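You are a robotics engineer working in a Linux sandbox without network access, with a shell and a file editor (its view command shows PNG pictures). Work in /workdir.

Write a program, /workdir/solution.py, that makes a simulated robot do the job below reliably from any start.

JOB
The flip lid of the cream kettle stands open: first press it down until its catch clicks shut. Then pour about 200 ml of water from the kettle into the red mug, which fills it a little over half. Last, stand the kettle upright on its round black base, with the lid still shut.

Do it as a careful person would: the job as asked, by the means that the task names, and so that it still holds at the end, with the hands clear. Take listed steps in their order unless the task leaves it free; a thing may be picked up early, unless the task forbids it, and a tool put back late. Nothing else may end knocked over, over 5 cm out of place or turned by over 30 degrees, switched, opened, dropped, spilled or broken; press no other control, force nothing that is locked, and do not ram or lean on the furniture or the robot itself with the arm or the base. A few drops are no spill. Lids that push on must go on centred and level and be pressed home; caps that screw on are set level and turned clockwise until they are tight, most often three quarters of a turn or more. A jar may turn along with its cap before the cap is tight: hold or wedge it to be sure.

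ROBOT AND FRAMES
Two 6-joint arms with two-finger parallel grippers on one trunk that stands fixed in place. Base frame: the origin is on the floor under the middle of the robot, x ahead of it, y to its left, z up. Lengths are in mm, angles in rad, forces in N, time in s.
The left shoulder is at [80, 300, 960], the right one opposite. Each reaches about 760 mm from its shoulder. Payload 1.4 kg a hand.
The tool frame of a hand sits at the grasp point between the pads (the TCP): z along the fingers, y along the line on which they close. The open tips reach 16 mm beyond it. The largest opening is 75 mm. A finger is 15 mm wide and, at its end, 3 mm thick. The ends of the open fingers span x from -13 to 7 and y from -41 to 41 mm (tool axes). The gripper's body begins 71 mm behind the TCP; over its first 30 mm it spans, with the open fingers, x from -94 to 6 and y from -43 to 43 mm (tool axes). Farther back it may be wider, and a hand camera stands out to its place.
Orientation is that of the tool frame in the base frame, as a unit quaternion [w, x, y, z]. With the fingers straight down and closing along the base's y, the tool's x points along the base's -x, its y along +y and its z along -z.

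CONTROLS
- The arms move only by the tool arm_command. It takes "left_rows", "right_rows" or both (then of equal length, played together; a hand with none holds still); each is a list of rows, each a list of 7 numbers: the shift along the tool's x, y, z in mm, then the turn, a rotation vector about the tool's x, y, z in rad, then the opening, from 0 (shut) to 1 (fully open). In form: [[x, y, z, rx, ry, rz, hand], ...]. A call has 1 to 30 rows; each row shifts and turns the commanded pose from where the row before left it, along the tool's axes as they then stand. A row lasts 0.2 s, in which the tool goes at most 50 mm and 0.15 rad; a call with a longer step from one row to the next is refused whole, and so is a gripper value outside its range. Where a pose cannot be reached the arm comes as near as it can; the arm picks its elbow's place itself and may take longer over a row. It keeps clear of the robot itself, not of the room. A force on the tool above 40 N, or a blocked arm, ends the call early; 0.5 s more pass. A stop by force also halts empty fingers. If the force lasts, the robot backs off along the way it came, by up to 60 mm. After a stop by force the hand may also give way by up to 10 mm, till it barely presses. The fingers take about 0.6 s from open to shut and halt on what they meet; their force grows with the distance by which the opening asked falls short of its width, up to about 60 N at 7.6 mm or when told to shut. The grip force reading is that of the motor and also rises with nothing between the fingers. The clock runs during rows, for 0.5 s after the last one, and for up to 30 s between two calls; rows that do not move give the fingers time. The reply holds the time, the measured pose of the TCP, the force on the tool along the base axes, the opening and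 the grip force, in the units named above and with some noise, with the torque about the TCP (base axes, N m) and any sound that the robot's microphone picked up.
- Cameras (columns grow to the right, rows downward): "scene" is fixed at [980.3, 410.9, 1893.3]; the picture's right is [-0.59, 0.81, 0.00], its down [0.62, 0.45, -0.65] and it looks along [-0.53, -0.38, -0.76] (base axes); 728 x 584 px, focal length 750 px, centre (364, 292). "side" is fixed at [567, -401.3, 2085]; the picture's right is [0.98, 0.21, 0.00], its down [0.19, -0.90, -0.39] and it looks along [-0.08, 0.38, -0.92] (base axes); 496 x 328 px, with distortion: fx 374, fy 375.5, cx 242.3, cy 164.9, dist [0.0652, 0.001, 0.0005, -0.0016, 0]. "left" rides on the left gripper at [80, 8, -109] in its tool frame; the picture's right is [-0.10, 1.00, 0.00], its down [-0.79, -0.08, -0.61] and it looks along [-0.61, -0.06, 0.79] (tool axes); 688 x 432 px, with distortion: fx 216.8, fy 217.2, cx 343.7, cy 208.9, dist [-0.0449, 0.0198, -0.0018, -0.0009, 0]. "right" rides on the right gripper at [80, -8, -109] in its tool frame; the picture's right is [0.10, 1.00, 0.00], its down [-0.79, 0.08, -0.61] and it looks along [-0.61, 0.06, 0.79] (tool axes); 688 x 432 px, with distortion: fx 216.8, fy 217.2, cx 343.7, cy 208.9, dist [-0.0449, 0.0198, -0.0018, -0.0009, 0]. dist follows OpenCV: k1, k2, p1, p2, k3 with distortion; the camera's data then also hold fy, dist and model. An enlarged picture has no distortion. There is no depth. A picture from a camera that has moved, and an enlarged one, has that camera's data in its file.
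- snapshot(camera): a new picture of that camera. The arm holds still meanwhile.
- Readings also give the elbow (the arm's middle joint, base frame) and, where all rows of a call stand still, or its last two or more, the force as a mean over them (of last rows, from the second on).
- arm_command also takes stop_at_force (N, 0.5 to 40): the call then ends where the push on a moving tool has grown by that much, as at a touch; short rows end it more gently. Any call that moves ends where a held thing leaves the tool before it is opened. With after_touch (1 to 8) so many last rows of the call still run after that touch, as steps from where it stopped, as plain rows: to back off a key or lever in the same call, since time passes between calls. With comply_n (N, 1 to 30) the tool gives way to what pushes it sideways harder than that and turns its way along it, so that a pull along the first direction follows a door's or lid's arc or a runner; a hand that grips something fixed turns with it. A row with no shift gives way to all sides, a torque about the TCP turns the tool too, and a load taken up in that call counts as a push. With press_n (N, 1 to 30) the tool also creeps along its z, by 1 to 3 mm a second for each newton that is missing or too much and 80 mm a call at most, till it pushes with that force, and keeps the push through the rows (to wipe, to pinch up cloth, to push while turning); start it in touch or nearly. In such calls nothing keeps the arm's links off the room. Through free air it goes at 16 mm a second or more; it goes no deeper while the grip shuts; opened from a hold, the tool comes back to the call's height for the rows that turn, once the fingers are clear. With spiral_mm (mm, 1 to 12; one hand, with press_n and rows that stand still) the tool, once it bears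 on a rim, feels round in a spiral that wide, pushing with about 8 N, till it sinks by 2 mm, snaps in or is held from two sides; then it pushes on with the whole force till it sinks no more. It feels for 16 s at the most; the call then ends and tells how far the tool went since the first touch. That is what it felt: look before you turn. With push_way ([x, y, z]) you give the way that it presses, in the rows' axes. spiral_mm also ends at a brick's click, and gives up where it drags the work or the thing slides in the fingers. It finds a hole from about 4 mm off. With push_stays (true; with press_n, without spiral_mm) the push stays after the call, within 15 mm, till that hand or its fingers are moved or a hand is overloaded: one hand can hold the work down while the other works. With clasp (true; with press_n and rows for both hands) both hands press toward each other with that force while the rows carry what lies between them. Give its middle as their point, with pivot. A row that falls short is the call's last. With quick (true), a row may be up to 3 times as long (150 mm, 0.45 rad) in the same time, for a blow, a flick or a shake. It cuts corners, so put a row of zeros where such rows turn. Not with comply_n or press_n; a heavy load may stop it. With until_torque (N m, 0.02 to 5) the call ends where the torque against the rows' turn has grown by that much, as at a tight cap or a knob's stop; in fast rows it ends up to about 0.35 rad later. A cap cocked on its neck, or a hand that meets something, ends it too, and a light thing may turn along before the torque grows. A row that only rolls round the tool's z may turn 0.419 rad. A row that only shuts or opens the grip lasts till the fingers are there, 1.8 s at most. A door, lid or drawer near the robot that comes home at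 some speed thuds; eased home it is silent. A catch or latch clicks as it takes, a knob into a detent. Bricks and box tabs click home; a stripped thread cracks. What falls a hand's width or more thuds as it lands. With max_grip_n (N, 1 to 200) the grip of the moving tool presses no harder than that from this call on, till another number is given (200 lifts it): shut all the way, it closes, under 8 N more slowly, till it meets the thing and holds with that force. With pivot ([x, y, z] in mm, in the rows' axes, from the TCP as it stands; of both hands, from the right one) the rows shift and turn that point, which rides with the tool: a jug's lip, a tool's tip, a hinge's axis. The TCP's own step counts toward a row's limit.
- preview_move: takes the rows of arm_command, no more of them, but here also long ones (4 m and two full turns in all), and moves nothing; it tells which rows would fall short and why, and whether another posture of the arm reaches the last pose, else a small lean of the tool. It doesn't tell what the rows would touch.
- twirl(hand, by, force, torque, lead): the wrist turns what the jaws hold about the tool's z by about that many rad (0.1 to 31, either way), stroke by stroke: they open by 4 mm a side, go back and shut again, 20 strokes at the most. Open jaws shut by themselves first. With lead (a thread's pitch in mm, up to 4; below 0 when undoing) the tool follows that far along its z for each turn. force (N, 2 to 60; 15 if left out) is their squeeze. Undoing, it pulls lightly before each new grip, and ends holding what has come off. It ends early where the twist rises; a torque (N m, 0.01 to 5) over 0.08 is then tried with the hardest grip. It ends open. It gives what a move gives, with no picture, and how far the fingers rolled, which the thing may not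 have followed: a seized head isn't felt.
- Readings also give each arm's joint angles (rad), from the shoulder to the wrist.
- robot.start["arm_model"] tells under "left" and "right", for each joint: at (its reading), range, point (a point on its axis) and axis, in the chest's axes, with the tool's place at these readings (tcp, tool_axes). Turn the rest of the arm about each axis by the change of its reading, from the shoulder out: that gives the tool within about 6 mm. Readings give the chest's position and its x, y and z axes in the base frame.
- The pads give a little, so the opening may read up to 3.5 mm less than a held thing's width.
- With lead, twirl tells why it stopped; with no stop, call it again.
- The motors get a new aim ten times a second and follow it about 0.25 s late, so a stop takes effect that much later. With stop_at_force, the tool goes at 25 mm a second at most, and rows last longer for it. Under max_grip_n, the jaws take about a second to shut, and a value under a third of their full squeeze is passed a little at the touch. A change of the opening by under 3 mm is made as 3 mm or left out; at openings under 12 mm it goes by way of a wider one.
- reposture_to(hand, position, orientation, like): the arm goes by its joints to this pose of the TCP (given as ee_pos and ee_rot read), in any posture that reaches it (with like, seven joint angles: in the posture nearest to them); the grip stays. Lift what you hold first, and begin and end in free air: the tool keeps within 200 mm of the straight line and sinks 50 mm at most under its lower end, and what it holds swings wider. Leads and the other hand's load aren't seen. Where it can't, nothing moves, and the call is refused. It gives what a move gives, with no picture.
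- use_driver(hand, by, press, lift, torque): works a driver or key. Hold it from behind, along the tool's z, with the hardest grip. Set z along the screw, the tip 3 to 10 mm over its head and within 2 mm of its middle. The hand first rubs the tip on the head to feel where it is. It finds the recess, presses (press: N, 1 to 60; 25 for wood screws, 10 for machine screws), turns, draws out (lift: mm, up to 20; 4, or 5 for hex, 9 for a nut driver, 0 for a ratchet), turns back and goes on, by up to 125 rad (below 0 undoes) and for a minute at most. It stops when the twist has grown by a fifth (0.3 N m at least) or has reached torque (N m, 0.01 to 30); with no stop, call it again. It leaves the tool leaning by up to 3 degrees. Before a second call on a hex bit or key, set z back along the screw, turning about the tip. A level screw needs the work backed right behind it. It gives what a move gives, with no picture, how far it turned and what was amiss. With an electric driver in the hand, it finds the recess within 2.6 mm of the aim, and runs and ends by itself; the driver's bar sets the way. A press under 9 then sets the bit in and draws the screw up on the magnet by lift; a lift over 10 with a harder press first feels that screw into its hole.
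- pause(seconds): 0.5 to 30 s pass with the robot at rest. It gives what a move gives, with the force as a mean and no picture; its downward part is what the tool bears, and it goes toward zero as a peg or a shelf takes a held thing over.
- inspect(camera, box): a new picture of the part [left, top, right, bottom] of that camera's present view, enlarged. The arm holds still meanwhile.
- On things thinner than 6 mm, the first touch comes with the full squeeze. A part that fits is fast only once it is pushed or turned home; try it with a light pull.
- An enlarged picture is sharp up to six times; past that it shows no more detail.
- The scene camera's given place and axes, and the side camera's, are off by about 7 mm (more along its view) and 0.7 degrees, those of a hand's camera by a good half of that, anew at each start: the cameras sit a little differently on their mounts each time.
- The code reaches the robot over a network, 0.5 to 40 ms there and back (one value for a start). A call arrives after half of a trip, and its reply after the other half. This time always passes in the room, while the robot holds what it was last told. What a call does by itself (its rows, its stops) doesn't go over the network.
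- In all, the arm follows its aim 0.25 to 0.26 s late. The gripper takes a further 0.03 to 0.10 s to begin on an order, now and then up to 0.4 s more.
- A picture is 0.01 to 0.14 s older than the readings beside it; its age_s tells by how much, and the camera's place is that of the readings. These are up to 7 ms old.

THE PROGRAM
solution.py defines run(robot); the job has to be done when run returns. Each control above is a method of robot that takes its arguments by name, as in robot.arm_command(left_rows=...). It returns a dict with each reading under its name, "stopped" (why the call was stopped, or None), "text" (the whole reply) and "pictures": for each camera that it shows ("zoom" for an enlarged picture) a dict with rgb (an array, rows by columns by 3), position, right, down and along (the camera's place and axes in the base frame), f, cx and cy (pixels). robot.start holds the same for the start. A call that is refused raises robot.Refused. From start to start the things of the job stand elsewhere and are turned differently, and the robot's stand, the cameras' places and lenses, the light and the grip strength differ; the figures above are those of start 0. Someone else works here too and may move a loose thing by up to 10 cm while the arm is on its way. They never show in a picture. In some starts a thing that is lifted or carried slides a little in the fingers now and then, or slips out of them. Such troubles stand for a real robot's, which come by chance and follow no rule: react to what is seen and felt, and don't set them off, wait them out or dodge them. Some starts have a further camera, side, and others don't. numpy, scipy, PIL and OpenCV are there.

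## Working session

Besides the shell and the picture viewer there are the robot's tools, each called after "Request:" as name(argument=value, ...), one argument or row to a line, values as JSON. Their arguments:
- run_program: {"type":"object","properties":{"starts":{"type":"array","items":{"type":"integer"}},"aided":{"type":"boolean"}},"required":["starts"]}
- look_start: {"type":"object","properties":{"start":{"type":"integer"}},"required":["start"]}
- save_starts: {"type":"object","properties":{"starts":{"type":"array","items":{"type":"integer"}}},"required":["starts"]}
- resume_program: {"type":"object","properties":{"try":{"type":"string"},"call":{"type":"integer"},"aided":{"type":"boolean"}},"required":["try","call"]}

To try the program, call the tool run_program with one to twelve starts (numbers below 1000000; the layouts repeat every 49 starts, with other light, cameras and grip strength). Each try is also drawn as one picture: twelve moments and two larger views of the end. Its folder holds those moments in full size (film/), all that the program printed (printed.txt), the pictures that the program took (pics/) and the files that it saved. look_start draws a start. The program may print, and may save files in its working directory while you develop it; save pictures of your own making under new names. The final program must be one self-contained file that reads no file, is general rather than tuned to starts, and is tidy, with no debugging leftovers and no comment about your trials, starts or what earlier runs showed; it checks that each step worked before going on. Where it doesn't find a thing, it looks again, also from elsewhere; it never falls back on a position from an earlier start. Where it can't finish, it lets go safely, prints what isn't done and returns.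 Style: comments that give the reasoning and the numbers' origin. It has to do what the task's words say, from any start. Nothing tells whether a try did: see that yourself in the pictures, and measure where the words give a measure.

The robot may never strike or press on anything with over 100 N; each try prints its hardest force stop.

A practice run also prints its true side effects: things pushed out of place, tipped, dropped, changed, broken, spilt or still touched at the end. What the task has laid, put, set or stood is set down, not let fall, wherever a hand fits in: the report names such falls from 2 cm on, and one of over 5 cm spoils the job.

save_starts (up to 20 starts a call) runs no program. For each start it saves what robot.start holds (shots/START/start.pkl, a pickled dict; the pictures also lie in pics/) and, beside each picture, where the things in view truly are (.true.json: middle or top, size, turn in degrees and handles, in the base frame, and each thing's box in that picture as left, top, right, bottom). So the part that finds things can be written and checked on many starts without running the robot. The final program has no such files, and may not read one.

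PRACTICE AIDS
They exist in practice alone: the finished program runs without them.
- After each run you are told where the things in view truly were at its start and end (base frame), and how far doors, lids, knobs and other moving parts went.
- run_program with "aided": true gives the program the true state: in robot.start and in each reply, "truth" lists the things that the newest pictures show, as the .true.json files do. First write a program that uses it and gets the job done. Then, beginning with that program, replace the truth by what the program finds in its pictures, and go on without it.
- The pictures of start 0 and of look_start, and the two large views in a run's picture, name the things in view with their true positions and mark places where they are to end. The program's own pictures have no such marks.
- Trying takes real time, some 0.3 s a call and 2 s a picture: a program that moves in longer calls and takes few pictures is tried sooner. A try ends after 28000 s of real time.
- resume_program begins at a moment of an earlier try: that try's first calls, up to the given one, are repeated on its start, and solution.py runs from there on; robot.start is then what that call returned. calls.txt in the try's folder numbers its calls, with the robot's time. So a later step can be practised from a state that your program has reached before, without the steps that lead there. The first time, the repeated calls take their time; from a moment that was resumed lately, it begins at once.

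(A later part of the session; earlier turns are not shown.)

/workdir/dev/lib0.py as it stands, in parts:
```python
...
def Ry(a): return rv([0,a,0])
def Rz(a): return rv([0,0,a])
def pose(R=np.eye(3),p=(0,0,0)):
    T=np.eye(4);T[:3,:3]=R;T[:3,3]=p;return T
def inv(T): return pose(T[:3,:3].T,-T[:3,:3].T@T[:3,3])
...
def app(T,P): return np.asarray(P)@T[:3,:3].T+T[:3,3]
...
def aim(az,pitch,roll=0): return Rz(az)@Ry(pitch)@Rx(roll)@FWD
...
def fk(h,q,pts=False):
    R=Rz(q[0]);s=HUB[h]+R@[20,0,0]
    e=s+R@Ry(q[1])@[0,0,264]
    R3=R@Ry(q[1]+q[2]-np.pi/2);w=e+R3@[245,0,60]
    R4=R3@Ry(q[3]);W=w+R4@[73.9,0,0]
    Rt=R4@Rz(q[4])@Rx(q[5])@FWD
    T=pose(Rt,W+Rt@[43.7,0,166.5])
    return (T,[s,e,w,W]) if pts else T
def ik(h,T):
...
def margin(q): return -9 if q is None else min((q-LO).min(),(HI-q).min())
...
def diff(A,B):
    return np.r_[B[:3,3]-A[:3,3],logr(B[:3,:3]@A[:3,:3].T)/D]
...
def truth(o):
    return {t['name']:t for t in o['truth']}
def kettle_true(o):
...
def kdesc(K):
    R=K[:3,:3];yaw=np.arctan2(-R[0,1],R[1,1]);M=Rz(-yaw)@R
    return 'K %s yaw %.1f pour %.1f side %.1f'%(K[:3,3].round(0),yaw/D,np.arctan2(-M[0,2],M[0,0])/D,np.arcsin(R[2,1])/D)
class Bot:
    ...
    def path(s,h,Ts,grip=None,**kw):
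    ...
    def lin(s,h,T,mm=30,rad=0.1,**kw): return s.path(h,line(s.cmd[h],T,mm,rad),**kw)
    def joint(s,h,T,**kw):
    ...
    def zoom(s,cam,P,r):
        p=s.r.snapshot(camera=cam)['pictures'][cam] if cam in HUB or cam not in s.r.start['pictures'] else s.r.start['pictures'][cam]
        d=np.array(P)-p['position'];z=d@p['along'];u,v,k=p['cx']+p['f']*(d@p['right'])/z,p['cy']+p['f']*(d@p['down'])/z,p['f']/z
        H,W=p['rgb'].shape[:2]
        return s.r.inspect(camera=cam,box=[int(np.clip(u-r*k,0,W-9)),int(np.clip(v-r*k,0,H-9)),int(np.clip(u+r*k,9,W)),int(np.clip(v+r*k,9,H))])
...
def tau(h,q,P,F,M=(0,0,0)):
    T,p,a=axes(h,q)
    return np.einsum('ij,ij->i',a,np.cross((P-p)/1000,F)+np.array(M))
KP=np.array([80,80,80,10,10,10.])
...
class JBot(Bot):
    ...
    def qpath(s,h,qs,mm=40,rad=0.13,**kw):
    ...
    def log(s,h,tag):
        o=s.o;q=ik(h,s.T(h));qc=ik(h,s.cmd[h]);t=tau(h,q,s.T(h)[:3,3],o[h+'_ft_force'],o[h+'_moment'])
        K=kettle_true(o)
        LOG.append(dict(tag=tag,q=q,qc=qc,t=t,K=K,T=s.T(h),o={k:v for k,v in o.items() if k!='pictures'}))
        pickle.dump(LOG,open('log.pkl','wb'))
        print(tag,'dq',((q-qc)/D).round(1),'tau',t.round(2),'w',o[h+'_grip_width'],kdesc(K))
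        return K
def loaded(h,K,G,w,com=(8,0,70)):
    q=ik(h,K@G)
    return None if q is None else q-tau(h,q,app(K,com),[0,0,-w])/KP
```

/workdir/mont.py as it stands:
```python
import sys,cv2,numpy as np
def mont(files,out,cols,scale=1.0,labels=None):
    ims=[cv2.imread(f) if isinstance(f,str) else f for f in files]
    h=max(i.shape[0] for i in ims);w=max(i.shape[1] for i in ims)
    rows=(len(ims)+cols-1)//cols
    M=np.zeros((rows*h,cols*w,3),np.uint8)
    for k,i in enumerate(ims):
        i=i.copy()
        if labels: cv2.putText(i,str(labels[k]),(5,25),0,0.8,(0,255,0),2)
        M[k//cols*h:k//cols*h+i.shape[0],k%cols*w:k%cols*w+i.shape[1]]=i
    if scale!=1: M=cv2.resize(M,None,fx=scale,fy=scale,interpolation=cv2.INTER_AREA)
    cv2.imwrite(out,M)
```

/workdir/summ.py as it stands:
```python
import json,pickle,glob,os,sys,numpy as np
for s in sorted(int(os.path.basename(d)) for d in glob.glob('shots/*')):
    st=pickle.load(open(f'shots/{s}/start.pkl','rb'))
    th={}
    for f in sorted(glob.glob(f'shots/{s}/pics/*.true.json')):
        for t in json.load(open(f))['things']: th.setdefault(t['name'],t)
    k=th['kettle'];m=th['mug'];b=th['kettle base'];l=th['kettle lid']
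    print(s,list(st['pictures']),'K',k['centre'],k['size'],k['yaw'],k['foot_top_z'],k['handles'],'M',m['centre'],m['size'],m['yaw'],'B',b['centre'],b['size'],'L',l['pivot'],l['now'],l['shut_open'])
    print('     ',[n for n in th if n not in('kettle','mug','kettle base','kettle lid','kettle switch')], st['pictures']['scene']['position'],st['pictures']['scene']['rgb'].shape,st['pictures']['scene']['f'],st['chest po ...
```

View /workdir/v/a.png

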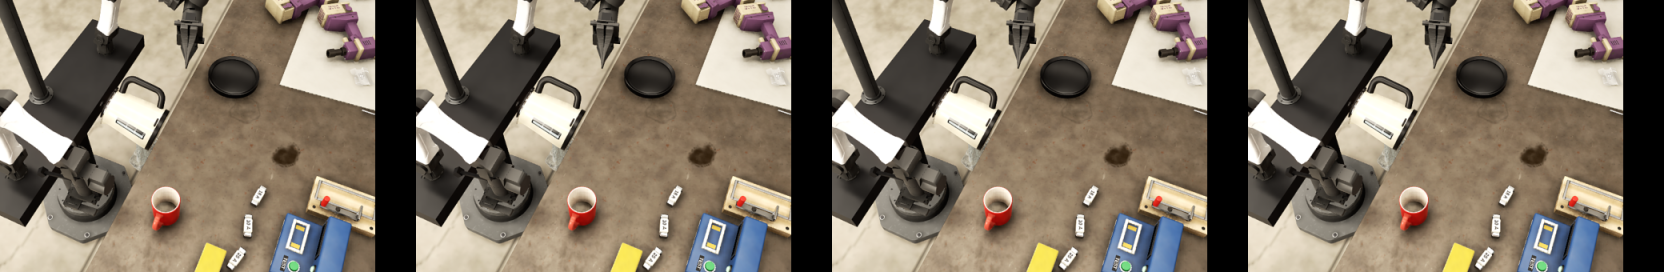

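```bash
cd /workdir; cat > dev/e6.py <<'E'
def run(robot):
    b=JBot(robot)
    b.joint('right',pose(aim(0,20*D),[350,-300,1150]),grip=0.35)
    b.joint('left',pose(aim(0,0),[420,300,1150]),grip=0.35)
    for roll in (0,-60,80):
        b.joint('left',pose(aim(-30*D,0,roll*D),[500,200,1150]))
        b.zoom('scene',b.T('left')[:3,3]-b.T('left')[:3,2]*90,170)
    h='left'
    b.joint('left',pose(aim(0,0),[420,400,1050]))
    for T in (pose(aim(15*D,12*D),[470,420,945]),pose(aim(-40*D,30*D),[580,500,945])):
        b.joint(h,pose(p=[0,0,80])@T,grip=0);b.joint(h,T)
        q=ik(h,T)
        for w in np.arange(4,22,1.0):
            b.qpath(h,[q-tau(h,q,T[:3,3],[0,0,w])/KP]) if w==4 else None
            c=b.cmd[h];qc=q-tau(h,q,T[:3,3],[0,0,w])/KP
            b.qpath(h,[qc]);d=diff(fk(h,qc),b.T(h))
            print(w,((ik(h,b.T(h))-qc)/D).round(1),np.linalg.norm(d[:3]).round(1),np.linalg.norm(d[3:]).round(1),b.o['left_ft_force'])
            if b.o['stopped']:break
        b.lin(h,pose(p=[0,0,100])@b.cmd[h])
E
cat dev/lib0.py dev/e6.py > solution.py
```

```text
(no output)
```

Request:
run_program(
  starts=[25],
  aided=true,
)

```text
start 25: the program crashed; ended at 28 s after 21 calls; force stops 0; side effects: none; picture: runs/012_start25/film.png
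truly, at the start (base frame, mm): kettle lid middle [585.0, 37.0, 1186.0], turned to 81.8 degrees (shut 0.0, open 82.0); kettle middle [576.0, 17.0, 1028.0], turned 67.0 degrees; mug middle [581.0, -281.0, 977.0], turned -91.0 degrees; kettle base middle [590.0, 297.0, 941.0], turned 108.0 degrees; brass nipple middle [600.0, 428.0, 758.0], turned -90.0 degrees; assembly bench third drawer middle [656.0, 300.0, 762.0], slid to 0.0 (shut 0.0, open 379.0); assembly bench fourth drawer middle [656.0, -300.0, 762.0], slid to 0.0 (shut 0.0, open 379.0)
truly, at the end (base frame, mm): kettle lid middle [585.0, 37.0, 1186.0], turned to 81.8 degrees (shut 0.0, open 82.0); kettle middle [576.0, 17.0, 1028.0], turned 67.0 degrees; mug middle [581.0, -281.0, 977.0], turned -91.0 degrees; kettle base middle [590.0, 297.0, 941.0], turned 108.0 degrees; cordless drill pack right latch middle [675.0, 671.0, 1000.0], turned to -0.0 degrees (shut 0.0, open 8.0); battery pack middle [642.0, 694.0, 966.0], turned 138.0 degrees; assembly bench third drawer middle [656.0, 300.0, 762.0], slid to 0.0 (shut 0.0, open 379.0)
truly, parts that move: kettle lid turns from 0 (shut) to 82 (open) degrees: 81.8 at the start, 81.8 to 81.8 on the way, 81.8 at the end; assembly bench third drawer slides from 0 (shut) to 379 (open) mm: 0 at the start, 0 to 0 on the way, 0 at the end; assembly bench fourth drawer slides from 0 (shut) to 379 (open) mm: 0 at the start, 0 to 0 on the way, 0 at the end; kettle switch turns from 0 (shut) to 14 (open) degrees: 0 at the start, 0 to 0 on the way, 0 at the end; cordless drill pack right latch turns from 0 (shut) to 8 (open) degrees: -0 at the start, -0 to -0 on the way, -0 at the end; impact driver spindle turns from 0 (shut) to 360 (open) degrees: -0 at the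 start, -0 to -0 on the way, -0 at the end
4.0 [ 0.1 -1.5 -0.9 -2.1 -0.1 -0.1] 26.4 4.5 [-3.0, -0.1, 5.4]
5.0 [ 0.  -1.8 -1.2 -3.4 -0.2 -0.1] 35.8 6.3 [-3.0, -0.4, 5.5]
6.0 [ 0.2 -2.  -1.4 -4.9 -0.2 -0.1] 45.2 8.3 [-1.7, -0.7, 6.7]
7.0 [ 0.2 -2.3 -1.6 -6.3 -0.2 -0.2] 54.6 10.1 [-0.5, -0.1, 7.5]
8.0 [ 0.2 -2.4 -1.9 -7.7 -0.3 -0.2] 63.8 12.0 [-0.9, 0.4, 6.2]
9.0 [ 0.1 -2.7 -2.1 -9.1 -0.3 -0.2] 73.1 13.9 [-1.2, 0.3, 8.2]
10.0 [  0.1  -3.   -2.4 -10.2  -0.1  -0.1] 82.1 15.6 [0.5, -0.3, 9.6]
  !! stopped in row 1 (left hand): the arm was blocked (hand on something outside); the commanded pose is now the measured one ['stops so far: 1', 'stopped in row 1 (left hand): the arm was blocked (hand on something outside); the commanded pose is now the measured one']
11.0 [  0.   -3.1  -2.4 -14.3  -0.1  -0. ] 100.7 19.9 [-1.4, 0.5, -0.1]
  !! None ['stops so far: 1']
  !! unreachable None
Traceback (most recent call last):
  File "solution.py", line 139, in run
    b.joint(h,pose(p=[0,0,80])@T,grip=0);b.joint(h,T)
    ~~~~~~~^^^^^^^^^^^^^^^^^^^^^^^^^^^^^
  File "solution.py", line 86, in joint
    Ts=[fk(h,q0+(q1-q0)*k/n) for k in range(n+1)]
                 ~~^~~
TypeError: unsupported operand type(s) for -: 'NoneType' and 'float'
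```

```bash
cd /workdir; python3 -c "
from mont import *
import glob
f=sorted(glob.glob('runs/012_start25/pics/*zoom.png'))
mont(f,'v/a.png',3,0.85)"
```

```text
(no output)
```

View /workdir/v/a.png

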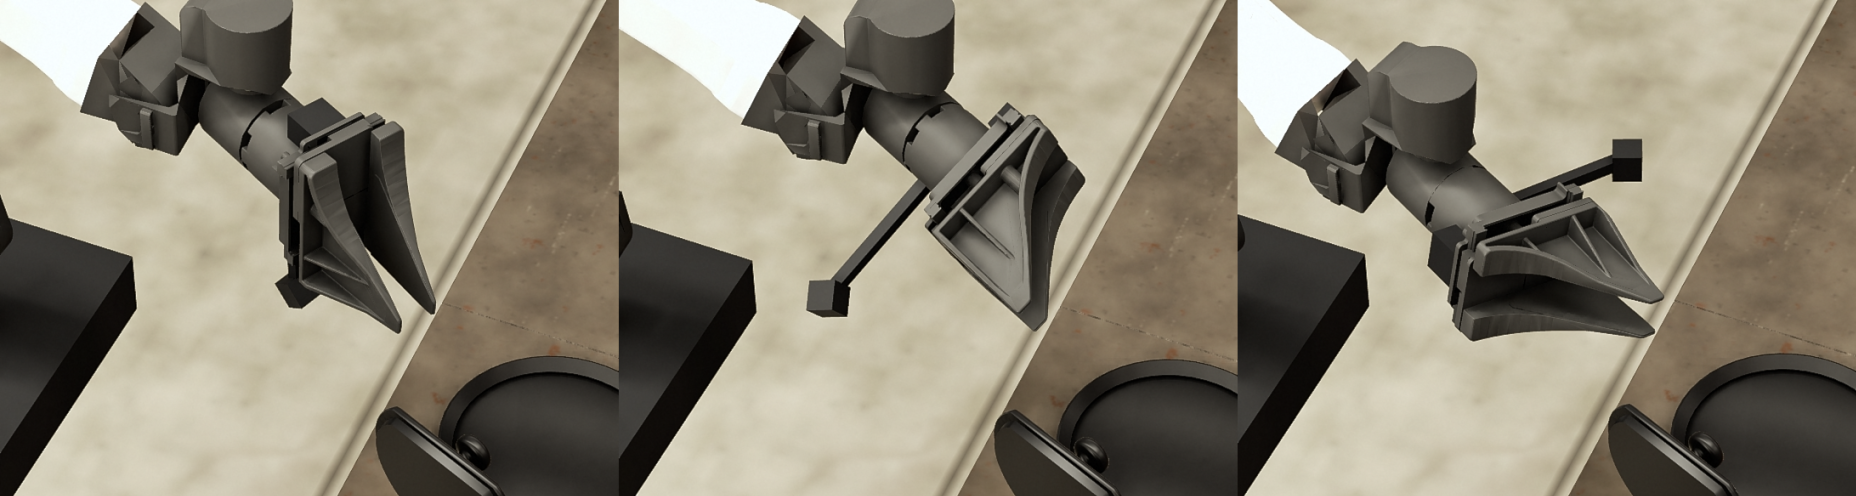

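```bash
cd /workdir
cat > t.py <<'E'
exec(open('dev/lib0.py').read())
h='right'
def grasp(side,p=8*D,depth=48,z=100): return pose(aim(side*90*D,p),[130,0,z])@pose(p=[0,0,depth])
def pourK(lip,yaw,th): return pose(Rz(yaw)@Ry(-th),lip)@pose(p=[78,0,-196])
for side in (1,-1):
  G=grasp(side)
  for mug in ((606,-309),(387,-310),(500,-433),(577,-163),(413,-183),(523,-290)):
    s=''
    for yaw in range(-180,180,10):
        ms=[];ts=[]
        for th,z in ((60,1060),(75,1045),(90,1045)):
            K=pourK([mug[0]+10*np.cos(yaw*D),mug[1]+10*np.sin(yaw*D),z],yaw*D,th*D)
            q=ik(h,K@G)
            if q is None: ms.append(-9);continue
            qc=loaded(h,K,G,13 if th<80 else 11,(-2,0,80));ms+=[margin(q),margin(qc)];ts.append(abs(q-qc)[3:].max()*10)
        if min(ms)>0.03 and max(ts)<2.1: s+=f' {yaw}:{max(ts):.2f}/{min(ms):.2f}'
    print(side,mug,s)
E
python3 t.py
```

```text
1 (606, -309)  -150:1.58/0.21 -140:1.91/0.42
1 (387, -310)  -150:1.50/0.08 -140:1.99/0.32 -40:2.01/0.29 -30:1.84/0.15
1 (500, -433)  -170:1.37/0.08 -160:1.78/0.30 -150:2.09/0.42
1 (577, -163)  -140:1.34/0.08 -130:1.72/0.29 -120:2.02/0.42
1 (413, -183)  -130:1.54/0.13 -120:1.96/0.36 -20:2.05/0.33 -10:1.89/0.19 0:1.71/0.05
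1 (523, -290)  -150:1.46/0.13 -140:1.84/0.34
-1 (606, -309)  140:1.85/0.38 150:1.51/0.17
-1 (387, -310)  20:1.72/0.06 30:1.90/0.20 40:2.06/0.33 140:1.84/0.23
-1 (500, -433)  120:1.99/0.42 130:1.64/0.22
-1 (577, -163)  150:2.02/0.42 160:1.71/0.29 170:1.33/0.08
-1 (413, -183)  40:1.77/0.10 50:1.94/0.24 60:2.10/0.38 160:1.84/0.28 170:1.37/0.05
-1 (523, -290)  140:1.93/0.40 150:1.57/0.18
```

```bash
cd /workdir; cat >> dev/lib0.py <<'E'
def grasp(side,p=8*D,depth=45,z=100): return pose(aim(side*90*D,p),[130,0,z])@pose(p=[0,0,depth])
def pourK(lip,yaw,th): return pose(Rz(yaw)@Ry(-th),lip)@pose(p=[78,0,-196])
def flick(b,h,K,side):
    def tip(phi,r=78,lat=28):
        p=np.array([61.5-r*np.cos(phi),-side*lat,199+r*np.sin(phi)])
        return K@pose(aim(side*90*D,(20-20*phi/2)*D),p)@pose(p=[3,0,-16])
    T=tip(120*D)
    b.joint(h,pose(p=[0,0,40])@T@pose(p=[0,0,-60]),grip=0)
    b.lin(h,T)
    b.path(h,[tip(a*D) for a in range(110,5,-10)])
    b.lin(h,pose(p=[0,0,30])@b.cmd[h]@pose(p=[0,0,-90]))
E
cat > dev/e7.py <<'E'
def run(robot):
    b=JBot(robot);h='right'
    K=kettle_true(b.o);print(kdesc(K))
    q=ik(h,b.cmd[h]);q[1:4]=[-0.5,1.5,0.7];b.qpath(h,[q])
    flick(b,h,K,1)
    G=K@grasp(1)
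    b.lin(h,pose(p=[0,0,120])@G@pose(p=[0,0,-150]),grip=0.7)
    b.lin(h,G@pose(p=[0,0,-110]));robot.snapshot(camera=h)
    b.lin(h,G,mm=15);b.log(h,'at');robot.snapshot(camera=h)
    b.path(h,[b.cmd[h]]*4,grip=0);K=b.log(h,'shut');robot.snapshot(camera=h)
    G0=inv(K)@b.T(h);K0=K
    def cq(dz,yaw,w=13): return loaded(h,pose(p=[0,0,dz])@K0@pose(Rz(yaw*D)),G0,w)
    def rep(tag):
        K=b.log(h,tag);print('    ',diff(G0,inv(K)@b.T(h)).round(1),b.o[h+'_ft_force'],(ik(h,b.T(h))/D).round())
        return b.o['stopped']
    b.qpath(h,[cq(30,0),cq(30,20),cq(30,45)],mm=25,rad=0.08)
    if rep('lift'):return
    b.o=robot.pause(seconds=5);rep('pause')
    for dz in (60,30):
        b.qpath(h,[cq(dz,45)],mm=10)
        if rep(f'z{dz}'):return
    robot.snapshot(camera=h);robot.snapshot(camera='scene')
E
cat dev/lib0.py dev/e7.py > solution.py
```

```text
(no output)
```

Request:
run_program(
  starts=[17],
  aided=true,
)

```text
start 17: the program ran to its end; ended at 31 s after 18 calls; force stops 0; side effects: kettle is still touched; picture: runs/013_start17/film.png
truly, at the start (base frame, mm): kettle lid middle [472.0, -54.0, 1186.0], turned to 81.8 degrees (shut 0.0, open 82.0); kettle middle [467.0, -33.0, 1028.0], turned -78.0 degrees; mug middle [524.0, -279.0, 977.0], turned 144.0 degrees; kettle base middle [533.0, 265.0, 941.0], turned 77.0 degrees; assembly bench third drawer middle [556.0, 300.0, 762.0], slid to 0.0 (shut 0.0, open 379.0); kettle switch middle [378.0, -76.0, 952.0], turned to 0.0 degrees (shut 0.0, open 14.0); bench sponge middle [650.0, -350.0, 945.0]; assembly bench fourth drawer middle [556.0, -300.0, 762.0], slid to 0.0 (shut 0.0, open 379.0)
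truly, at the end (base frame, mm): kettle lid middle [482.0, -9.0, 1172.0], turned to -0.0 degrees (shut 0.0, open 82.0); kettle middle [504.0, -19.0, 1070.0], turned -27.0 degrees; mug middle [524.0, -279.0, 977.0], turned 144.0 degrees; kettle base middle [533.0, 265.0, 941.0], turned 77.0 degrees; kettle switch middle [479.0, -113.0, 992.0], turned to 0.0 degrees (shut 0.0, open 14.0); cartridge fuse middle [710.0, -110.0, 941.0], turned -100.0 degrees; cartridge fuse middle [710.0, -210.0, 941.0], turned -74.0 degrees; cartridge fuse middle [710.0, -310.0, 941.0], turned -106.0 degrees; bench sponge middle [650.0, -350.0, 945.0]; drilling jig clamp middle [918.0, -80.0, 983.0], turned to -0.0 degrees (shut 0.0, open 90.0); fuse tester test button middle [855.0, -275.0, 962.0], slid to -0.0 (shut 0.0, open 5.0); fuse tester middle [880.0, -220.0, 980.0], turned -90.0 degrees; assembly bench third drawer middle [556.0, 300.0, 762.0], slid to 0.0 (shut 0.0, open 379.0); assembly bench fourth drawer middle [556.0, -300.0, 762.0], slid to 0.0 (shut 0.0, open 379.0); drilling jig wing screw middle [978.0, -80.0, 1000.0], turned to 0.0 degrees (shut 0.0, open 1440.0); drilling jig clamp foot middle [978.0, -80.0, 969.0], slid to 0.0 (shut 0.0, open 5.0)
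truly, parts that move: kettle lid turns from 0 (shut) to 82 (open) degrees: 81.8 at the start, -0 to 81.8 on the way, -0 at the end; assembly bench third drawer slides from 0 (shut) to 379 (open) mm: 0 at the start, 0 to 0 on the way, 0 at the end; kettle switch turns from 0 (shut) to 14 (open) degrees: 0 at the start, 0 to 0 on the way, 0 at the end; assembly bench fourth drawer slides from 0 (shut) to 379 (open) mm: 0 at the start, 0 to 0 on the way, 0 at the end; fuse tester test button slides from 0 (shut) to 5 (open) mm: -0 at the start, -0 to -0 on the way, -0 at the end; drilling jig clamp turns from 0 (shut) to 90 (open) degrees: -0 at the start, -0 to -0 on the way, -0 at the end; flange jig left bolt turns from 0 (shut) to 720 (open) degrees: 0 at the start, 0 to 0 on the way, 0 at the end; flange jig front bolt turns from 0 (shut) to 720 (open) degrees: 0 at the start, 0 to 0 on the way, 0 at the end
K [461.  -2. 930.] yaw -78.4 pour 0.1 side 0.0
  !! None ['heard: click']
at dq [ 0.3 -0.8  0.8  0.2 -0.6  0.4] tau [ 0.28 -0.68  1.21  0.31 -0.01  0.03] w 52.5 K [471.   0. 930.] yaw -70.1 pour -0.3 side -0.1
shut dq [ 0.5 -0.8  0.5  0.5  0.5 -1. ] tau [ 0.44 -0.45  0.89  0.32 -0.05 -0.19] w 20.7 K [472.  -4. 930.] yaw -70.1 pour 0.1 side 0.0
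lift dq [ 0.3  3.3  4.1  6.7 -3.6 -7.5] tau [ 1.53  6.12  7.63  2.9   0.84 -1.02] w 20.7 K [468.  -2. 967.] yaw -26.9 pour -3.1 side 0.6
     [-2.5  3.4  3.4 -0.4 -2.8  0.9] [-13.9, -3.4, -15.9] [ 15.  27.  90. -16.  41.  -8.]
pause dq [ 0.3  3.3  3.9  6.9 -3.6 -7.7] tau [ 0.75  5.83  5.64  1.9   0.12 -1.2 ] w 20.7 K [469.  -3. 967.] yaw -26.7 pour -3.0 side 0.4
     [-3.1  3.4  3.3 -0.4 -2.8  0.7] [-6.0, -1.2, -13.8] [ 15.  27.  90. -16.  41.  -8.]
z60 dq [ 0.2  4.5  3.9  6.3 -3.5 -7.5] tau [ 1.11  6.87  6.66  2.34  0.22 -1.23] w 20.7 K [471.  -2. 988.] yaw -26.7 pour -3.2 side -0.0
     [-3.   3.2  4.  -0.2 -2.5  0.7] [-7.2, -1.1, -16.3] [ 15.  27.  85. -10.  41.  -8.]
z30 dq [ 0.3  3.6  2.1  7.9 -3.6 -7.6] tau [-0.68  4.86  2.38  0.26 -1.04 -1.48] w 20.7 K [473.  -2. 973.] yaw -26.9 pour -2.5 side 0.7
     [-3.6  3.9  3.5 -0.2 -2.6  0.9] [5.4, 1.6, -9.7] [ 15.  27.  88. -15.  41.  -8.]
```

```bash
cd /workdir; cat >> dev/lib0.py <<'E'
CAM={'left':pose(np.array([[-0.0995,0.995,0],[-0.7867,-0.0787,-0.6123],[-0.6092,-0.0609,0.7906]]).T,[80,8,-109]),
     'right':pose(np.array([[0.0995,0.995,0],[-0.7867,0.0787,-0.6123],[-0.6092,0.0609,0.7906]]).T,[80,-8,-109])}
def viewpose(h,target,campos):
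    best=None
    for az in np.arange(-110,30,5)*D:
      for p in np.arange(-10,50,5)*D:
        for roll in np.arange(-120,121,10)*D:
            R=aim(az,p,roll);T=pose(R,campos-R@CAM[h][:3,3]);q=ik(h,T)
            if margin(q)<0.08: continue
            c=app(inv(T@CAM[h]),target)
            if c[2]<1: continue
            u,v=c[0]/c[2],c[1]/c[2]
            if abs(u)>1.25 or abs(v)>0.7 or (v>-0.35 and abs(u)<0.95): continue
            sc=np.linalg.norm(T[:3,3]-target)
            if best is None or sc>best[0]: best=(sc,T,az/D,p/D,roll/D,u,v)
    return best
E
cat > dev/e8.py <<'E'
def run(robot):
    b=JBot(robot);h='right'
    L=pickle.load(open('/workdir/runs/013_start17/log.pkl','rb'))
    b.cmd[h]=fk(h,L[-1]['qc']);b.grip[h]=0
    K=kettle_true(b.o);G0=inv(K)@b.T(h)
    mug=np.array(truth(b.o)['mug']['centre'])-19*np.array([np.cos(144*D),np.sin(144*D),0]);mug[2]=1025
    v=viewpose('left',mug-[0,0,30],mug+[0,190,240]);print(v[2:],v[1][:3,3])
    off=np.zeros(6);yaw=-148*D
    def des(th,dz): return pourK(mug+[12*np.cos(yaw),12*np.sin(yaw),dz],yaw,th*D)
    def cq(K,w=12): return loaded(h,K,G0,w,(0,0,78))
    def rep(tag):
        K=b.log(h,tag);print('    lip',(app(K,[-78,0,196])-mug).round(),diff(G0,inv(K)@b.T(h)).round(1),(ik(h,b.T(h))/D).round())
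        return K
    K1=pose(Rz(-60*D),[480,-20,1060]);K2=pose(Rz(-130*D)@Ry(-25*D),[470,-160,1100])
    b.qpath(h,[cq(K1),cq(K2),cq(des(55,90))],mm=35,rad=0.12);K=rep('pre')
    if b.o['stopped']:return
    b.joint('left',pose(aim(0,20*D),[350,250,1250]));b.joint('left',v[1])
    robot.snapshot(camera='scene')
    fix=np.zeros(3)
    for th,dz in ((55,60),(58,40),(61,32),(64,28),(66,26),(68,24),(70,22),(72,22),(74,22),(76,22),(78,22),(80,22),(82,22),(84,22)):
        Kd=des(th,dz)
        b.qpath(h,[cq(pose(p=fix)@Kd)],mm=10,rad=0.04);b.o=robot.pause(seconds=1);K=rep(f'th{th}')
        if 'heard' in b.o['text']:print(b.o['text'].split('\n')[-1])
        fix+=0.7*(app(Kd,[-78,0,196])-app(K,[-78,0,196]))
        if th>=64:
            b.zoom('left',mug-[0,0,20],80);b.zoom('scene',mug,100)
    print([t for t in b.o['truth'] if t['name']=='mug'])
E
cat dev/lib0.py dev/e8.py > solution.py
```

```text
(no output)
```

Request:
resume_program(
  try="runs/013_start17",
  call=18,
  aided=true,
)

```text
start 17: the program ran to its end; ended at 84 s after 65 calls; force stops 0; side effects: kettle tipped; spilled 33 ml or g; mug3 was pushed out of place; kettle is still touched; something was spilt; picture: runs/014_start17/film.png
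truly, at the start (base frame, mm): kettle lid middle [472.0, -54.0, 1186.0], turned to 81.8 degrees (shut 0.0, open 82.0); kettle middle [467.0, -33.0, 1028.0], turned -78.0 degrees; mug middle [524.0, -279.0, 977.0], turned 144.0 degrees; kettle base middle [533.0, 265.0, 941.0], turned 77.0 degrees; assembly bench third drawer middle [556.0, 300.0, 762.0], slid to 0.0 (shut 0.0, open 379.0); kettle switch middle [378.0, -76.0, 952.0], turned to 0.0 degrees (shut 0.0, open 14.0); bench sponge middle [650.0, -350.0, 945.0]; assembly bench fourth drawer middle [556.0, -300.0, 762.0], slid to 0.0 (shut 0.0, open 379.0)
truly, at the end (base frame, mm): kettle lid middle [521.0, -311.0, 1127.0], turned to -0.0 degrees (shut 0.0, open 82.0); kettle middle [459.0, -395.0, 1130.0], turned -119.0 degrees; mug middle [566.0, -508.0, 977.0], turned -166.0 degrees; kettle base middle [533.0, 265.0, 941.0], turned 77.0 degrees; kettle switch middle [334.0, -403.0, 1139.0], turned to -0.0 degrees (shut 0.0, open 14.0); bench sponge middle [650.0, -350.0, 945.0]; cartridge fuse middle [710.0, -110.0, 941.0], turned -100.0 degrees; link wire middle [699.0, -544.0, 933.0], turned 2.0 degrees; cartridge fuse middle [710.0, -310.0, 941.0], turned -106.0 degrees; cartridge fuse middle [710.0, -210.0, 941.0], turned -74.0 degrees; link wire middle [699.0, -593.0, 933.0], turned 1.0 degrees; flange jig front bolt middle [800.0, -460.0, 970.0], turned to 0.0 degrees (shut 0.0, open 720.0); link wire middle [700.0, -642.0, 933.0], turned -5.0 degrees
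truly, parts that move: kettle lid turns from 0 (shut) to 82 (open) degrees: 81.8 at the start, -0 to 81.8 on the way, -0 at the end; assembly bench third drawer slides from 0 (shut) to 379 (open) mm: 0 at the start, 0 to 0 on the way, 0 at the end; kettle switch turns from 0 (shut) to 14 (open) degrees: 0 at the start, 0 to 0 on the way, -0 at the end; assembly bench fourth drawer slides from 0 (shut) to 379 (open) mm: 0 at the start, 0 to 0 on the way, 0 at the end; fuse tester test button slides from 0 (shut) to 5 (open) mm: -0 at the start, -0 to -0 on the way, -0 at the end; drilling jig clamp turns from 0 (shut) to 90 (open) degrees: -0 at the start, -0 to -0 on the way, -0 at the end; flange jig left bolt turns from 0 (shut) to 720 (open) degrees: 0 at the start, 0 to 0 on the way, 0 at the end; flange jig front bolt turns from 0 (shut) to 720 (open) degrees: 0 at the start, 0 to 0 on the way, 0 at the end
[ 393. -474.  991.] yaw -130.4 pour 56.9 side 9.4
    lip [-18. -22.   7.] [ 17.9  -6.3 -14.4  -2.    2.7   1.4] [ -3. -21. 140. -41. -48. -64.]
  !! None ['stops so far: 1']
th70 dq [ 47.1  12.    6.6  -3.  -31.    9.6] tau [-0.17  3.06  3.58  1.21 -0.    0.34] w 20.7 K [ 386. -469.  993.] yaw -128.5 pour 60.7 side 8.7
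    lip [-26. -12.  -4.] [ 17.2  -6.5 -15.   -4.7   3.4   2.2] [ -0. -21. 138. -36. -51. -66.]
  !! None ['stops so far: 1']
th72 dq [ 44.1  12.    6.7   3.2 -28.5  11.4] tau [-0.96  3.28  5.55  1.94 -0.72  0.26] w 20.7 K [ 376. -464.  997.] yaw -128.2 pour 65.4 side 3.5
    lip [-33.  -8. -17.] [ 17.1  -6.8 -15.8  -4.6   3.4   2.2] [  1. -20. 133. -26. -53. -67.]
  !! None ['stops so far: 1']
th74 dq [ 39.9  12.2   5.9   7.3 -24.6  14.2] tau [-1.2   3.79  5.98  2.18 -0.7   0.26] w 20.7 K [ 386. -465. 1019.] yaw -128.1 pour 67.7 side 0.8
    lip [-23.  -8.  -4.] [ 17.3  -7.7 -15.8  -4.8   3.4   2.2] [  1. -16. 123. -17. -53. -67.]
  !! None ['stops so far: 1']
th76 dq [ 37.2  11.5   5.9   8.6 -22.   16.3] tau [-0.85  4.04  6.08  2.23 -0.6   0.32] w 20.7 K [ 393. -464. 1039.] yaw -127.7 pour 68.6 side 0.3
    lip [-17.  -7.  13.] [ 17.1  -8.  -16.2  -4.9   3.3   2.2] [  1. -14. 117. -12. -53. -68.]
  !! None ['stops so far: 1']
th78 dq [ 35.9  11.6   4.8  10.  -20.4  17.7] tau [-1.27  4.    6.11  2.23 -0.74  0.37] w 20.7 K [ 398. -462. 1052.] yaw -127.0 pour 70.2 side -0.6
    lip [-14.  -3.  20.] [ 17.1  -8.3 -16.7  -4.8   3.4   1.9] [  2. -12. 113.  -9. -53. -69.]
  !! None ['stops so far: 1']
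th80 dq [ 34.9  11.8   4.2  10.6 -19.4  18.1] tau [-0.88  4.03  5.87  2.15 -0.59  0.38] w 20.7 K [ 402. -464. 1058.] yaw -126.9 pour 72.5 side -1.1
    lip [-12.  -6.  18.] [ 17.1  -8.1 -17.5  -4.7   3.4   2.2] [  2. -10. 111.  -9. -53. -71.]
  !! None ['stops so far: 1']
th82 dq [ 34.4  11.9   3.8  10.9 -18.9  18.6] tau [-1.03  4.43  6.2   2.27 -0.58  0.42] w 20.7 K [ 404. -465. 1067.] yaw -126.2 pour 74.3 side -1.2
    lip [-11.  -5.  20.] [ 16.9  -8.6 -17.9  -5.1   3.3   2.3] [  3.  -9. 109.  -8. -53. -73.]
  !! None ['stops so far: 1']
th84 dq [ 33.8  11.9   2.8  11.7 -18.3  19.2] tau [-0.82  4.16  5.78  2.13 -0.54  0.4 ] w 20.7 K [ 406. -465. 1076.] yaw -126.2 pour 76.3 side -1.8
    lip [-11.  -6.  22.] [ 17.1  -9.5 -18.5  -4.8   3.5   2.1] [  4.  -8. 107.  -7. -54. -75.]
[{'name': 'mug', 'centre': [566.0, -508.0, 977.0], 'size': [116.0, 78.0, 95.0], 'yaw': -166.0, 'tilt': 0, 'foot_top_z': [930.0, 1025.0], 'handles': [[514.0, -520.0, 985.0]]}]
```

```bash
cd /workdir; head -12 runs/014_start17/printed.txt | cut -c1-260; python3 -c "
from mont import *
import glob
f=sorted(glob.glob('runs/014_start17/pics/*.png'))
print([x.split('/')[-1] for x in f])
z=[x for x in f if 'zoom' in x];s=[x for x in f if 'scene' in x];l=[x for x in f if 'left' in x]
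mont([s[-1],l[-1],z[-2],z[-1]],'v/a.png',2,0.8)"
```

```text
(np.float64(-95.0), np.float64(5.0), np.float64(100.0), np.float64(-1.2390279474738755), np.float64(-0.4425458534052455)) [ 452.97 -199.7  1233.81]
  !! None ['right hand out of reach, approached as far as the arm can: row 21 (row 21: joint 5 at its end (1 is at the shoulder); short by 10.0 mm and 0.052 rad)']
pre dq [ 24.8  33.4 -53.   88.8  -1.4  83.3] tau [ 3.49  6.46  3.34  0.34  1.9  -0.59] w 20.7 K [ 485. -165. 1078.] yaw -129.1 pour 31.7 side 3.3
    lip [ 47. 262. 179.] [  2.2  -0.5 -12.3  -5.3   6.6   3.7] [ 36.  19.  55.  67. -80.  22.]
  !! stopped in row 16 (right hand): the arm was blocked (forearm on the other arm); the commanded pose is now the measured one ['the right forearm leant on something, up to 10 N', 'stops so far: 1', 'stopped in row 16 (right hand): the arm was blocked (forear
  !! None ['right hand out of reach, approached as far as the arm can: row 1 (row 1: the arm would meet the other arm; short by 8.0 mm and 0.0 rad)', 'the right wrist leant on something, up to 5 N', 'stops so far: 1']
th55 dq [ 24.4  34.5 -56.  100.    5.5  78.8] tau [-3.03  4.42  4.99  2.18  0.68 -0.53] w 20.7 K [ 457. -166. 1027.] yaw -125.7 pour 42.2 side -5.6
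    lip [ 35. 273.  94.] [ 10.8  -7.3 -13.9  -5.    5.4   4.2] [ 35.  20.  59.  71. -73.  17.]
  !! None ['the right wrist leant on something, up to 6 N', 'stops so far: 1']
th58 dq [ 37.1  16.6  -8.6  15.1 -18.9  21. ] tau [1.73 3.46 2.2  0.85 0.91 0.17] w 20.7 K [ 526. -358.  980.] yaw -128.5 pour 42.9 side 6.3
    lip [97. 88. 45.] [ 17.3  -6.  -13.7  -4.5   3.8   2.3] [ 10.   3. 113. -24. -60. -41.]
  !! None ['stops so far: 1']
['024_scene.png', '030_scene.png', '041_left.png', '042_zoom.png', '043_zoom.png', '047_left.png', '048_zoom.png', '049_zoom.png', '052_left.png', '053_zoom.png', '054_zoom.png', '058_left.png', '059_zoom.png', '060_zoom.png', '063_left.png', '064_zoom.png', '065_zoom.png', '069_left.png', '070_zoom.png', '071_zoom.png', '074_left.png', '075_zoom.png', '076_zoom.png', '080_left.png', '081_zoom.png', '082_zoom.png', '085_left.png', '086_zoom.png', '087_zoom.png', '090_left.png', '091_zoom.png', '092_zoom.png', '096_left.png', '097_zoom.png', '098_zoom.png']
```

View /workdir/v/a.png

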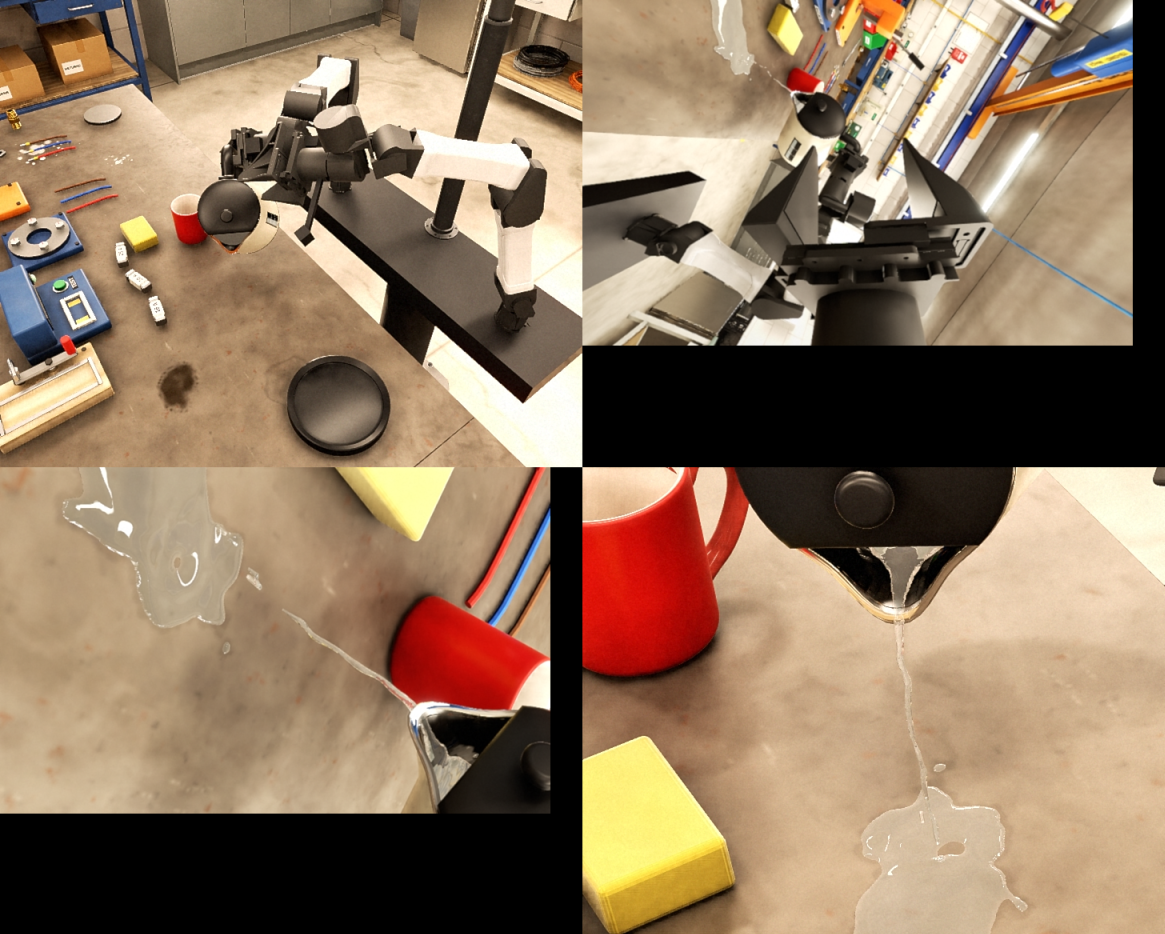

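```bash
cd /workdir; python3 - <<'E'
s=open('dev/e8.py').read()
s=s.replace("mug+[0,190,240]","mug+[50,200,220]").replace("yaw=-148*D","yaw=-143*D")
s=s.replace("""    b.qpath(h,[cq(K1),cq(K2),cq(des(55,90))],mm=35,rad=0.12);K=rep('pre')""","""    qa=ik(h,pose(p=[0,0,70])@K@G0);qb=ik(h,des(58,90)@G0)
    qs=[qa+(qb-qa)*t for t in np.linspace(0,1,6)]
    for q in qs: print(kdesc(fk(h,q)@inv(G0)),margin(cq(fk(h,q)@inv(G0))))
    b.qpath(h,[cq(fk(h,q)@inv(G0)) for q in qs],mm=45,rad=0.145);K=rep('pre')""")
s=s.replace("if b.o['stopped']:return","if b.o['stopped'] or 'reach' in b.o['text']:return")
s=s.replace("((55,60),(58,40),(61,32),(64,28),(66,26),(68,24),(70,22),(72,22),(74,22),(76,22),(78,22),(80,22),(82,22),(84,22))","((60,60),(63,40),(66,28),(69,24),(72,22),(74,22),(76,22),(78,22),(80,22),(82,22),(84,22),(86,22),(88,22),(88,22),(70,30))")
s=s.replace("if th>=64:","if b.o['stopped']:return\n        if th>=70:")
open('dev/e8.py','w').write(s)
E
cat dev/lib0.py dev/e8.py > solution.py
```

```text
(no output)
```

Request:
resume_program(
  try="runs/013_start17",
  call=18,
  aided=true,
)

```text
start 17: the program ran to its end; ended at 83 s after 67 calls; force stops 0; side effects: kettle tipped; spilled 354 ml or g; mug3 was pushed out of place; kettle is still touched; something was spilt; picture: runs/015_start17/film.png
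truly, at the start (base frame, mm): kettle lid middle [472.0, -54.0, 1186.0], turned to 81.8 degrees (shut 0.0, open 82.0); kettle middle [467.0, -33.0, 1028.0], turned -78.0 degrees; mug middle [524.0, -279.0, 977.0], turned 144.0 degrees; kettle base middle [533.0, 265.0, 941.0], turned 77.0 degrees; assembly bench third drawer middle [556.0, 300.0, 762.0], slid to 0.0 (shut 0.0, open 379.0); kettle switch middle [378.0, -76.0, 952.0], turned to 0.0 degrees (shut 0.0, open 14.0); bench sponge middle [650.0, -350.0, 945.0]; assembly bench fourth drawer middle [556.0, -300.0, 762.0], slid to 0.0 (shut 0.0, open 379.0)
truly, at the end (base frame, mm): kettle lid middle [523.0, -301.0, 1141.0], turned to -0.0 degrees (shut 0.0, open 82.0); kettle middle [443.0, -368.0, 1137.0], turned -144.0 degrees; mug middle [361.0, -472.0, 977.0], turned 131.0 degrees; kettle base middle [533.0, 265.0, 941.0], turned 77.0 degrees; kettle switch middle [320.0, -346.0, 1134.0], turned to -0.0 degrees (shut 0.0, open 14.0); bench sponge middle [650.0, -350.0, 945.0]; cartridge fuse middle [710.0, -210.0, 941.0], turned -74.0 degrees; cartridge fuse middle [710.0, -110.0, 941.0], turned -100.0 degrees; cartridge fuse middle [710.0, -310.0, 941.0], turned -106.0 degrees; fuse tester test button middle [855.0, -275.0, 962.0], slid to -0.0 (shut 0.0, open 5.0); link wire middle [699.0, -544.0, 933.0], turned 2.0 degrees; link wire middle [699.0, -593.0, 933.0], turned 1.0 degrees
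truly, parts that move: kettle lid turns from 0 (shut) to 82 (open) degrees: 81.8 at the start, -0 to 81.8 on the way, -0 at the end; assembly bench third drawer slides from 0 (shut) to 379 (open) mm: 0 at the start, 0 to 0 on the way, 0 at the end; kettle switch turns from 0 (shut) to 14 (open) degrees: 0 at the start, 0 to 0 on the way, -0 at the end; assembly bench fourth drawer slides from 0 (shut) to 379 (open) mm: 0 at the start, 0 to 0 on the way, 0 at the end; drilling jig clamp turns from 0 (shut) to 90 (open) degrees: -0 at the start, -0 to -0 on the way, -0 at the end; fuse tester test button slides from 0 (shut) to 5 (open) mm: -0 at the start, -0 to -0 on the way, -0 at the end; drilling jig wing screw turns from 0 (shut) to 1440 (open) degrees: 0 at the start, 0 to 0 on the way, 0 at the end; drilling jig clamp foot slides from 0 (shut) to 5 (open) mm: 0 at the start, 0 to 0 on the way, 0 at the end
   4.86  1.18 -1.1   0.44] w 20.7 K [ 373. -435. 1089.] yaw -139.3 pour 78.5 side 0.1
    lip [ -9. -10.  26.] [ 13.9  -7.5 -22.   -2.8   4.2  -0.4] [ 10.  -6. 111. -28. -72. -90.]
th76 dq [-0.1  2.3  4.1  5.5 -1.8  2.5] tau [-1.12  3.14  4.59  1.07 -1.21  0.43] w 20.7 K [ 372. -432. 1094.] yaw -139.6 pour 81.1 side -0.7
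    lip [-11.  -8.  22.] [ 13.5  -8.  -22.4  -2.3   4.2  -1. ] [ 11.  -4. 110. -31. -72. -94.]
th78 dq [-0.   2.2  3.2  5.9 -2.3  3. ] tau [-1.16  2.93  4.11  0.86 -1.17  0.5 ] w 20.7 K [ 376. -430. 1104.] yaw -139.5 pour 82.3 side -0.1
    lip [-8. -7. 27.] [ 13.7  -8.  -22.8  -2.6   3.8  -0.5] [ 12.  -3. 108. -32. -73. -97.]
th80 dq [-0.1  1.8  3.4  5.2 -2.3  3.4] tau [-1.05  2.94  4.18  0.81 -1.26  0.55] w 20.7 K [ 375. -430. 1109.] yaw -139.4 pour 84.3 side 0.1
    lip [-10.  -8.  26.] [ 12.8  -7.6 -23.6  -2.6   4.2  -0.5] [  12.   -2.  108.  -34.  -73. -100.]
th82 dq [-0.2  2.3  3.3  4.2 -2.5  3. ] tau [-1.09  2.57  3.89  0.73 -1.41  0.48] w 20.7 K [ 378. -429. 1113.] yaw -139.4 pour 86.7 side -0.1
    lip [-9. -9. 21.] [ 12.6  -7.9 -23.8  -2.6   4.   -0.7] [  13.   -0.  107.  -37.  -73. -105.]
th84 dq [-0.1  1.8  2.6  4.9 -3.   3.7] tau [-1.28  2.48  3.73  0.59 -1.41  0.58] w 20.7 K [ 380. -427. 1124.] yaw -139.1 pour 88.2 side 0.0
    lip [-10.  -7.  27.] [ 12.1  -8.6 -24.4  -2.9   4.   -0.5] [  13.    0.  105.  -37.  -73. -108.]
th86 dq [-0.3  1.9  2.9  4.  -3.1  3.7] tau [-0.89  2.76  3.77  0.57 -1.43  0.62] w 20.7 K [ 382. -427. 1126.] yaw -139.3 pour 90.0 side 0.1
    lip [-9. -9. 24.] [ 11.7  -8.3 -24.2  -2.9   3.6  -0.5] [  13.    2.  105.  -40.  -73. -111.]
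th88 dq [-0.5  1.4  3.   4.1 -3.3  4.8] tau [-1.47  2.02  3.25  0.33 -1.62  0.65] w 20.7 K [ 382. -425. 1134.] yaw -139.4 pour 91.9 side 0.0
    lip [-11.  -9.  24.] [ 10.7  -8.2 -25.   -2.7   4.1  -0.6] [  14.    3.  104.  -41.  -73. -114.]
th88 dq [-0.4  1.5  2.6  4.9 -3.1  4.8] tau [-0.99  2.59  3.36  0.47 -1.29  0.6 ] w 20.7 K [ 384. -424. 1134.] yaw -138.8 pour 92.4 side 0.1
    lip [-10.  -7.  23.] [ 10.6  -8.5 -25.   -3.    4.1  -0.3] [  14.    3.  103.  -41.  -73. -114.]
th70 dq [-0.1  3.1  1.7  4.9 -1.8  1.3] tau [1.07 3.65 2.69 0.77 0.48 0.25] w 20.7 K [ 380. -423. 1077.] yaw -139.6 pour 72.2 side 1.1
    lip [ 1.  3. 37.] [ 15.1  -6.4 -22.7  -2.8   4.   -1. ] [ 11.  -7. 113. -31. -73. -85.]
[{'name': 'mug', 'centre': [361.0, -472.0, 977.0], 'size': [116.0, 78.0, 95.0], 'yaw': 131.0, 'tilt': 0, 'foot_top_z': [930.0, 1025.0], 'handles': [[326.0, -431.0, 985.0]]}]
```

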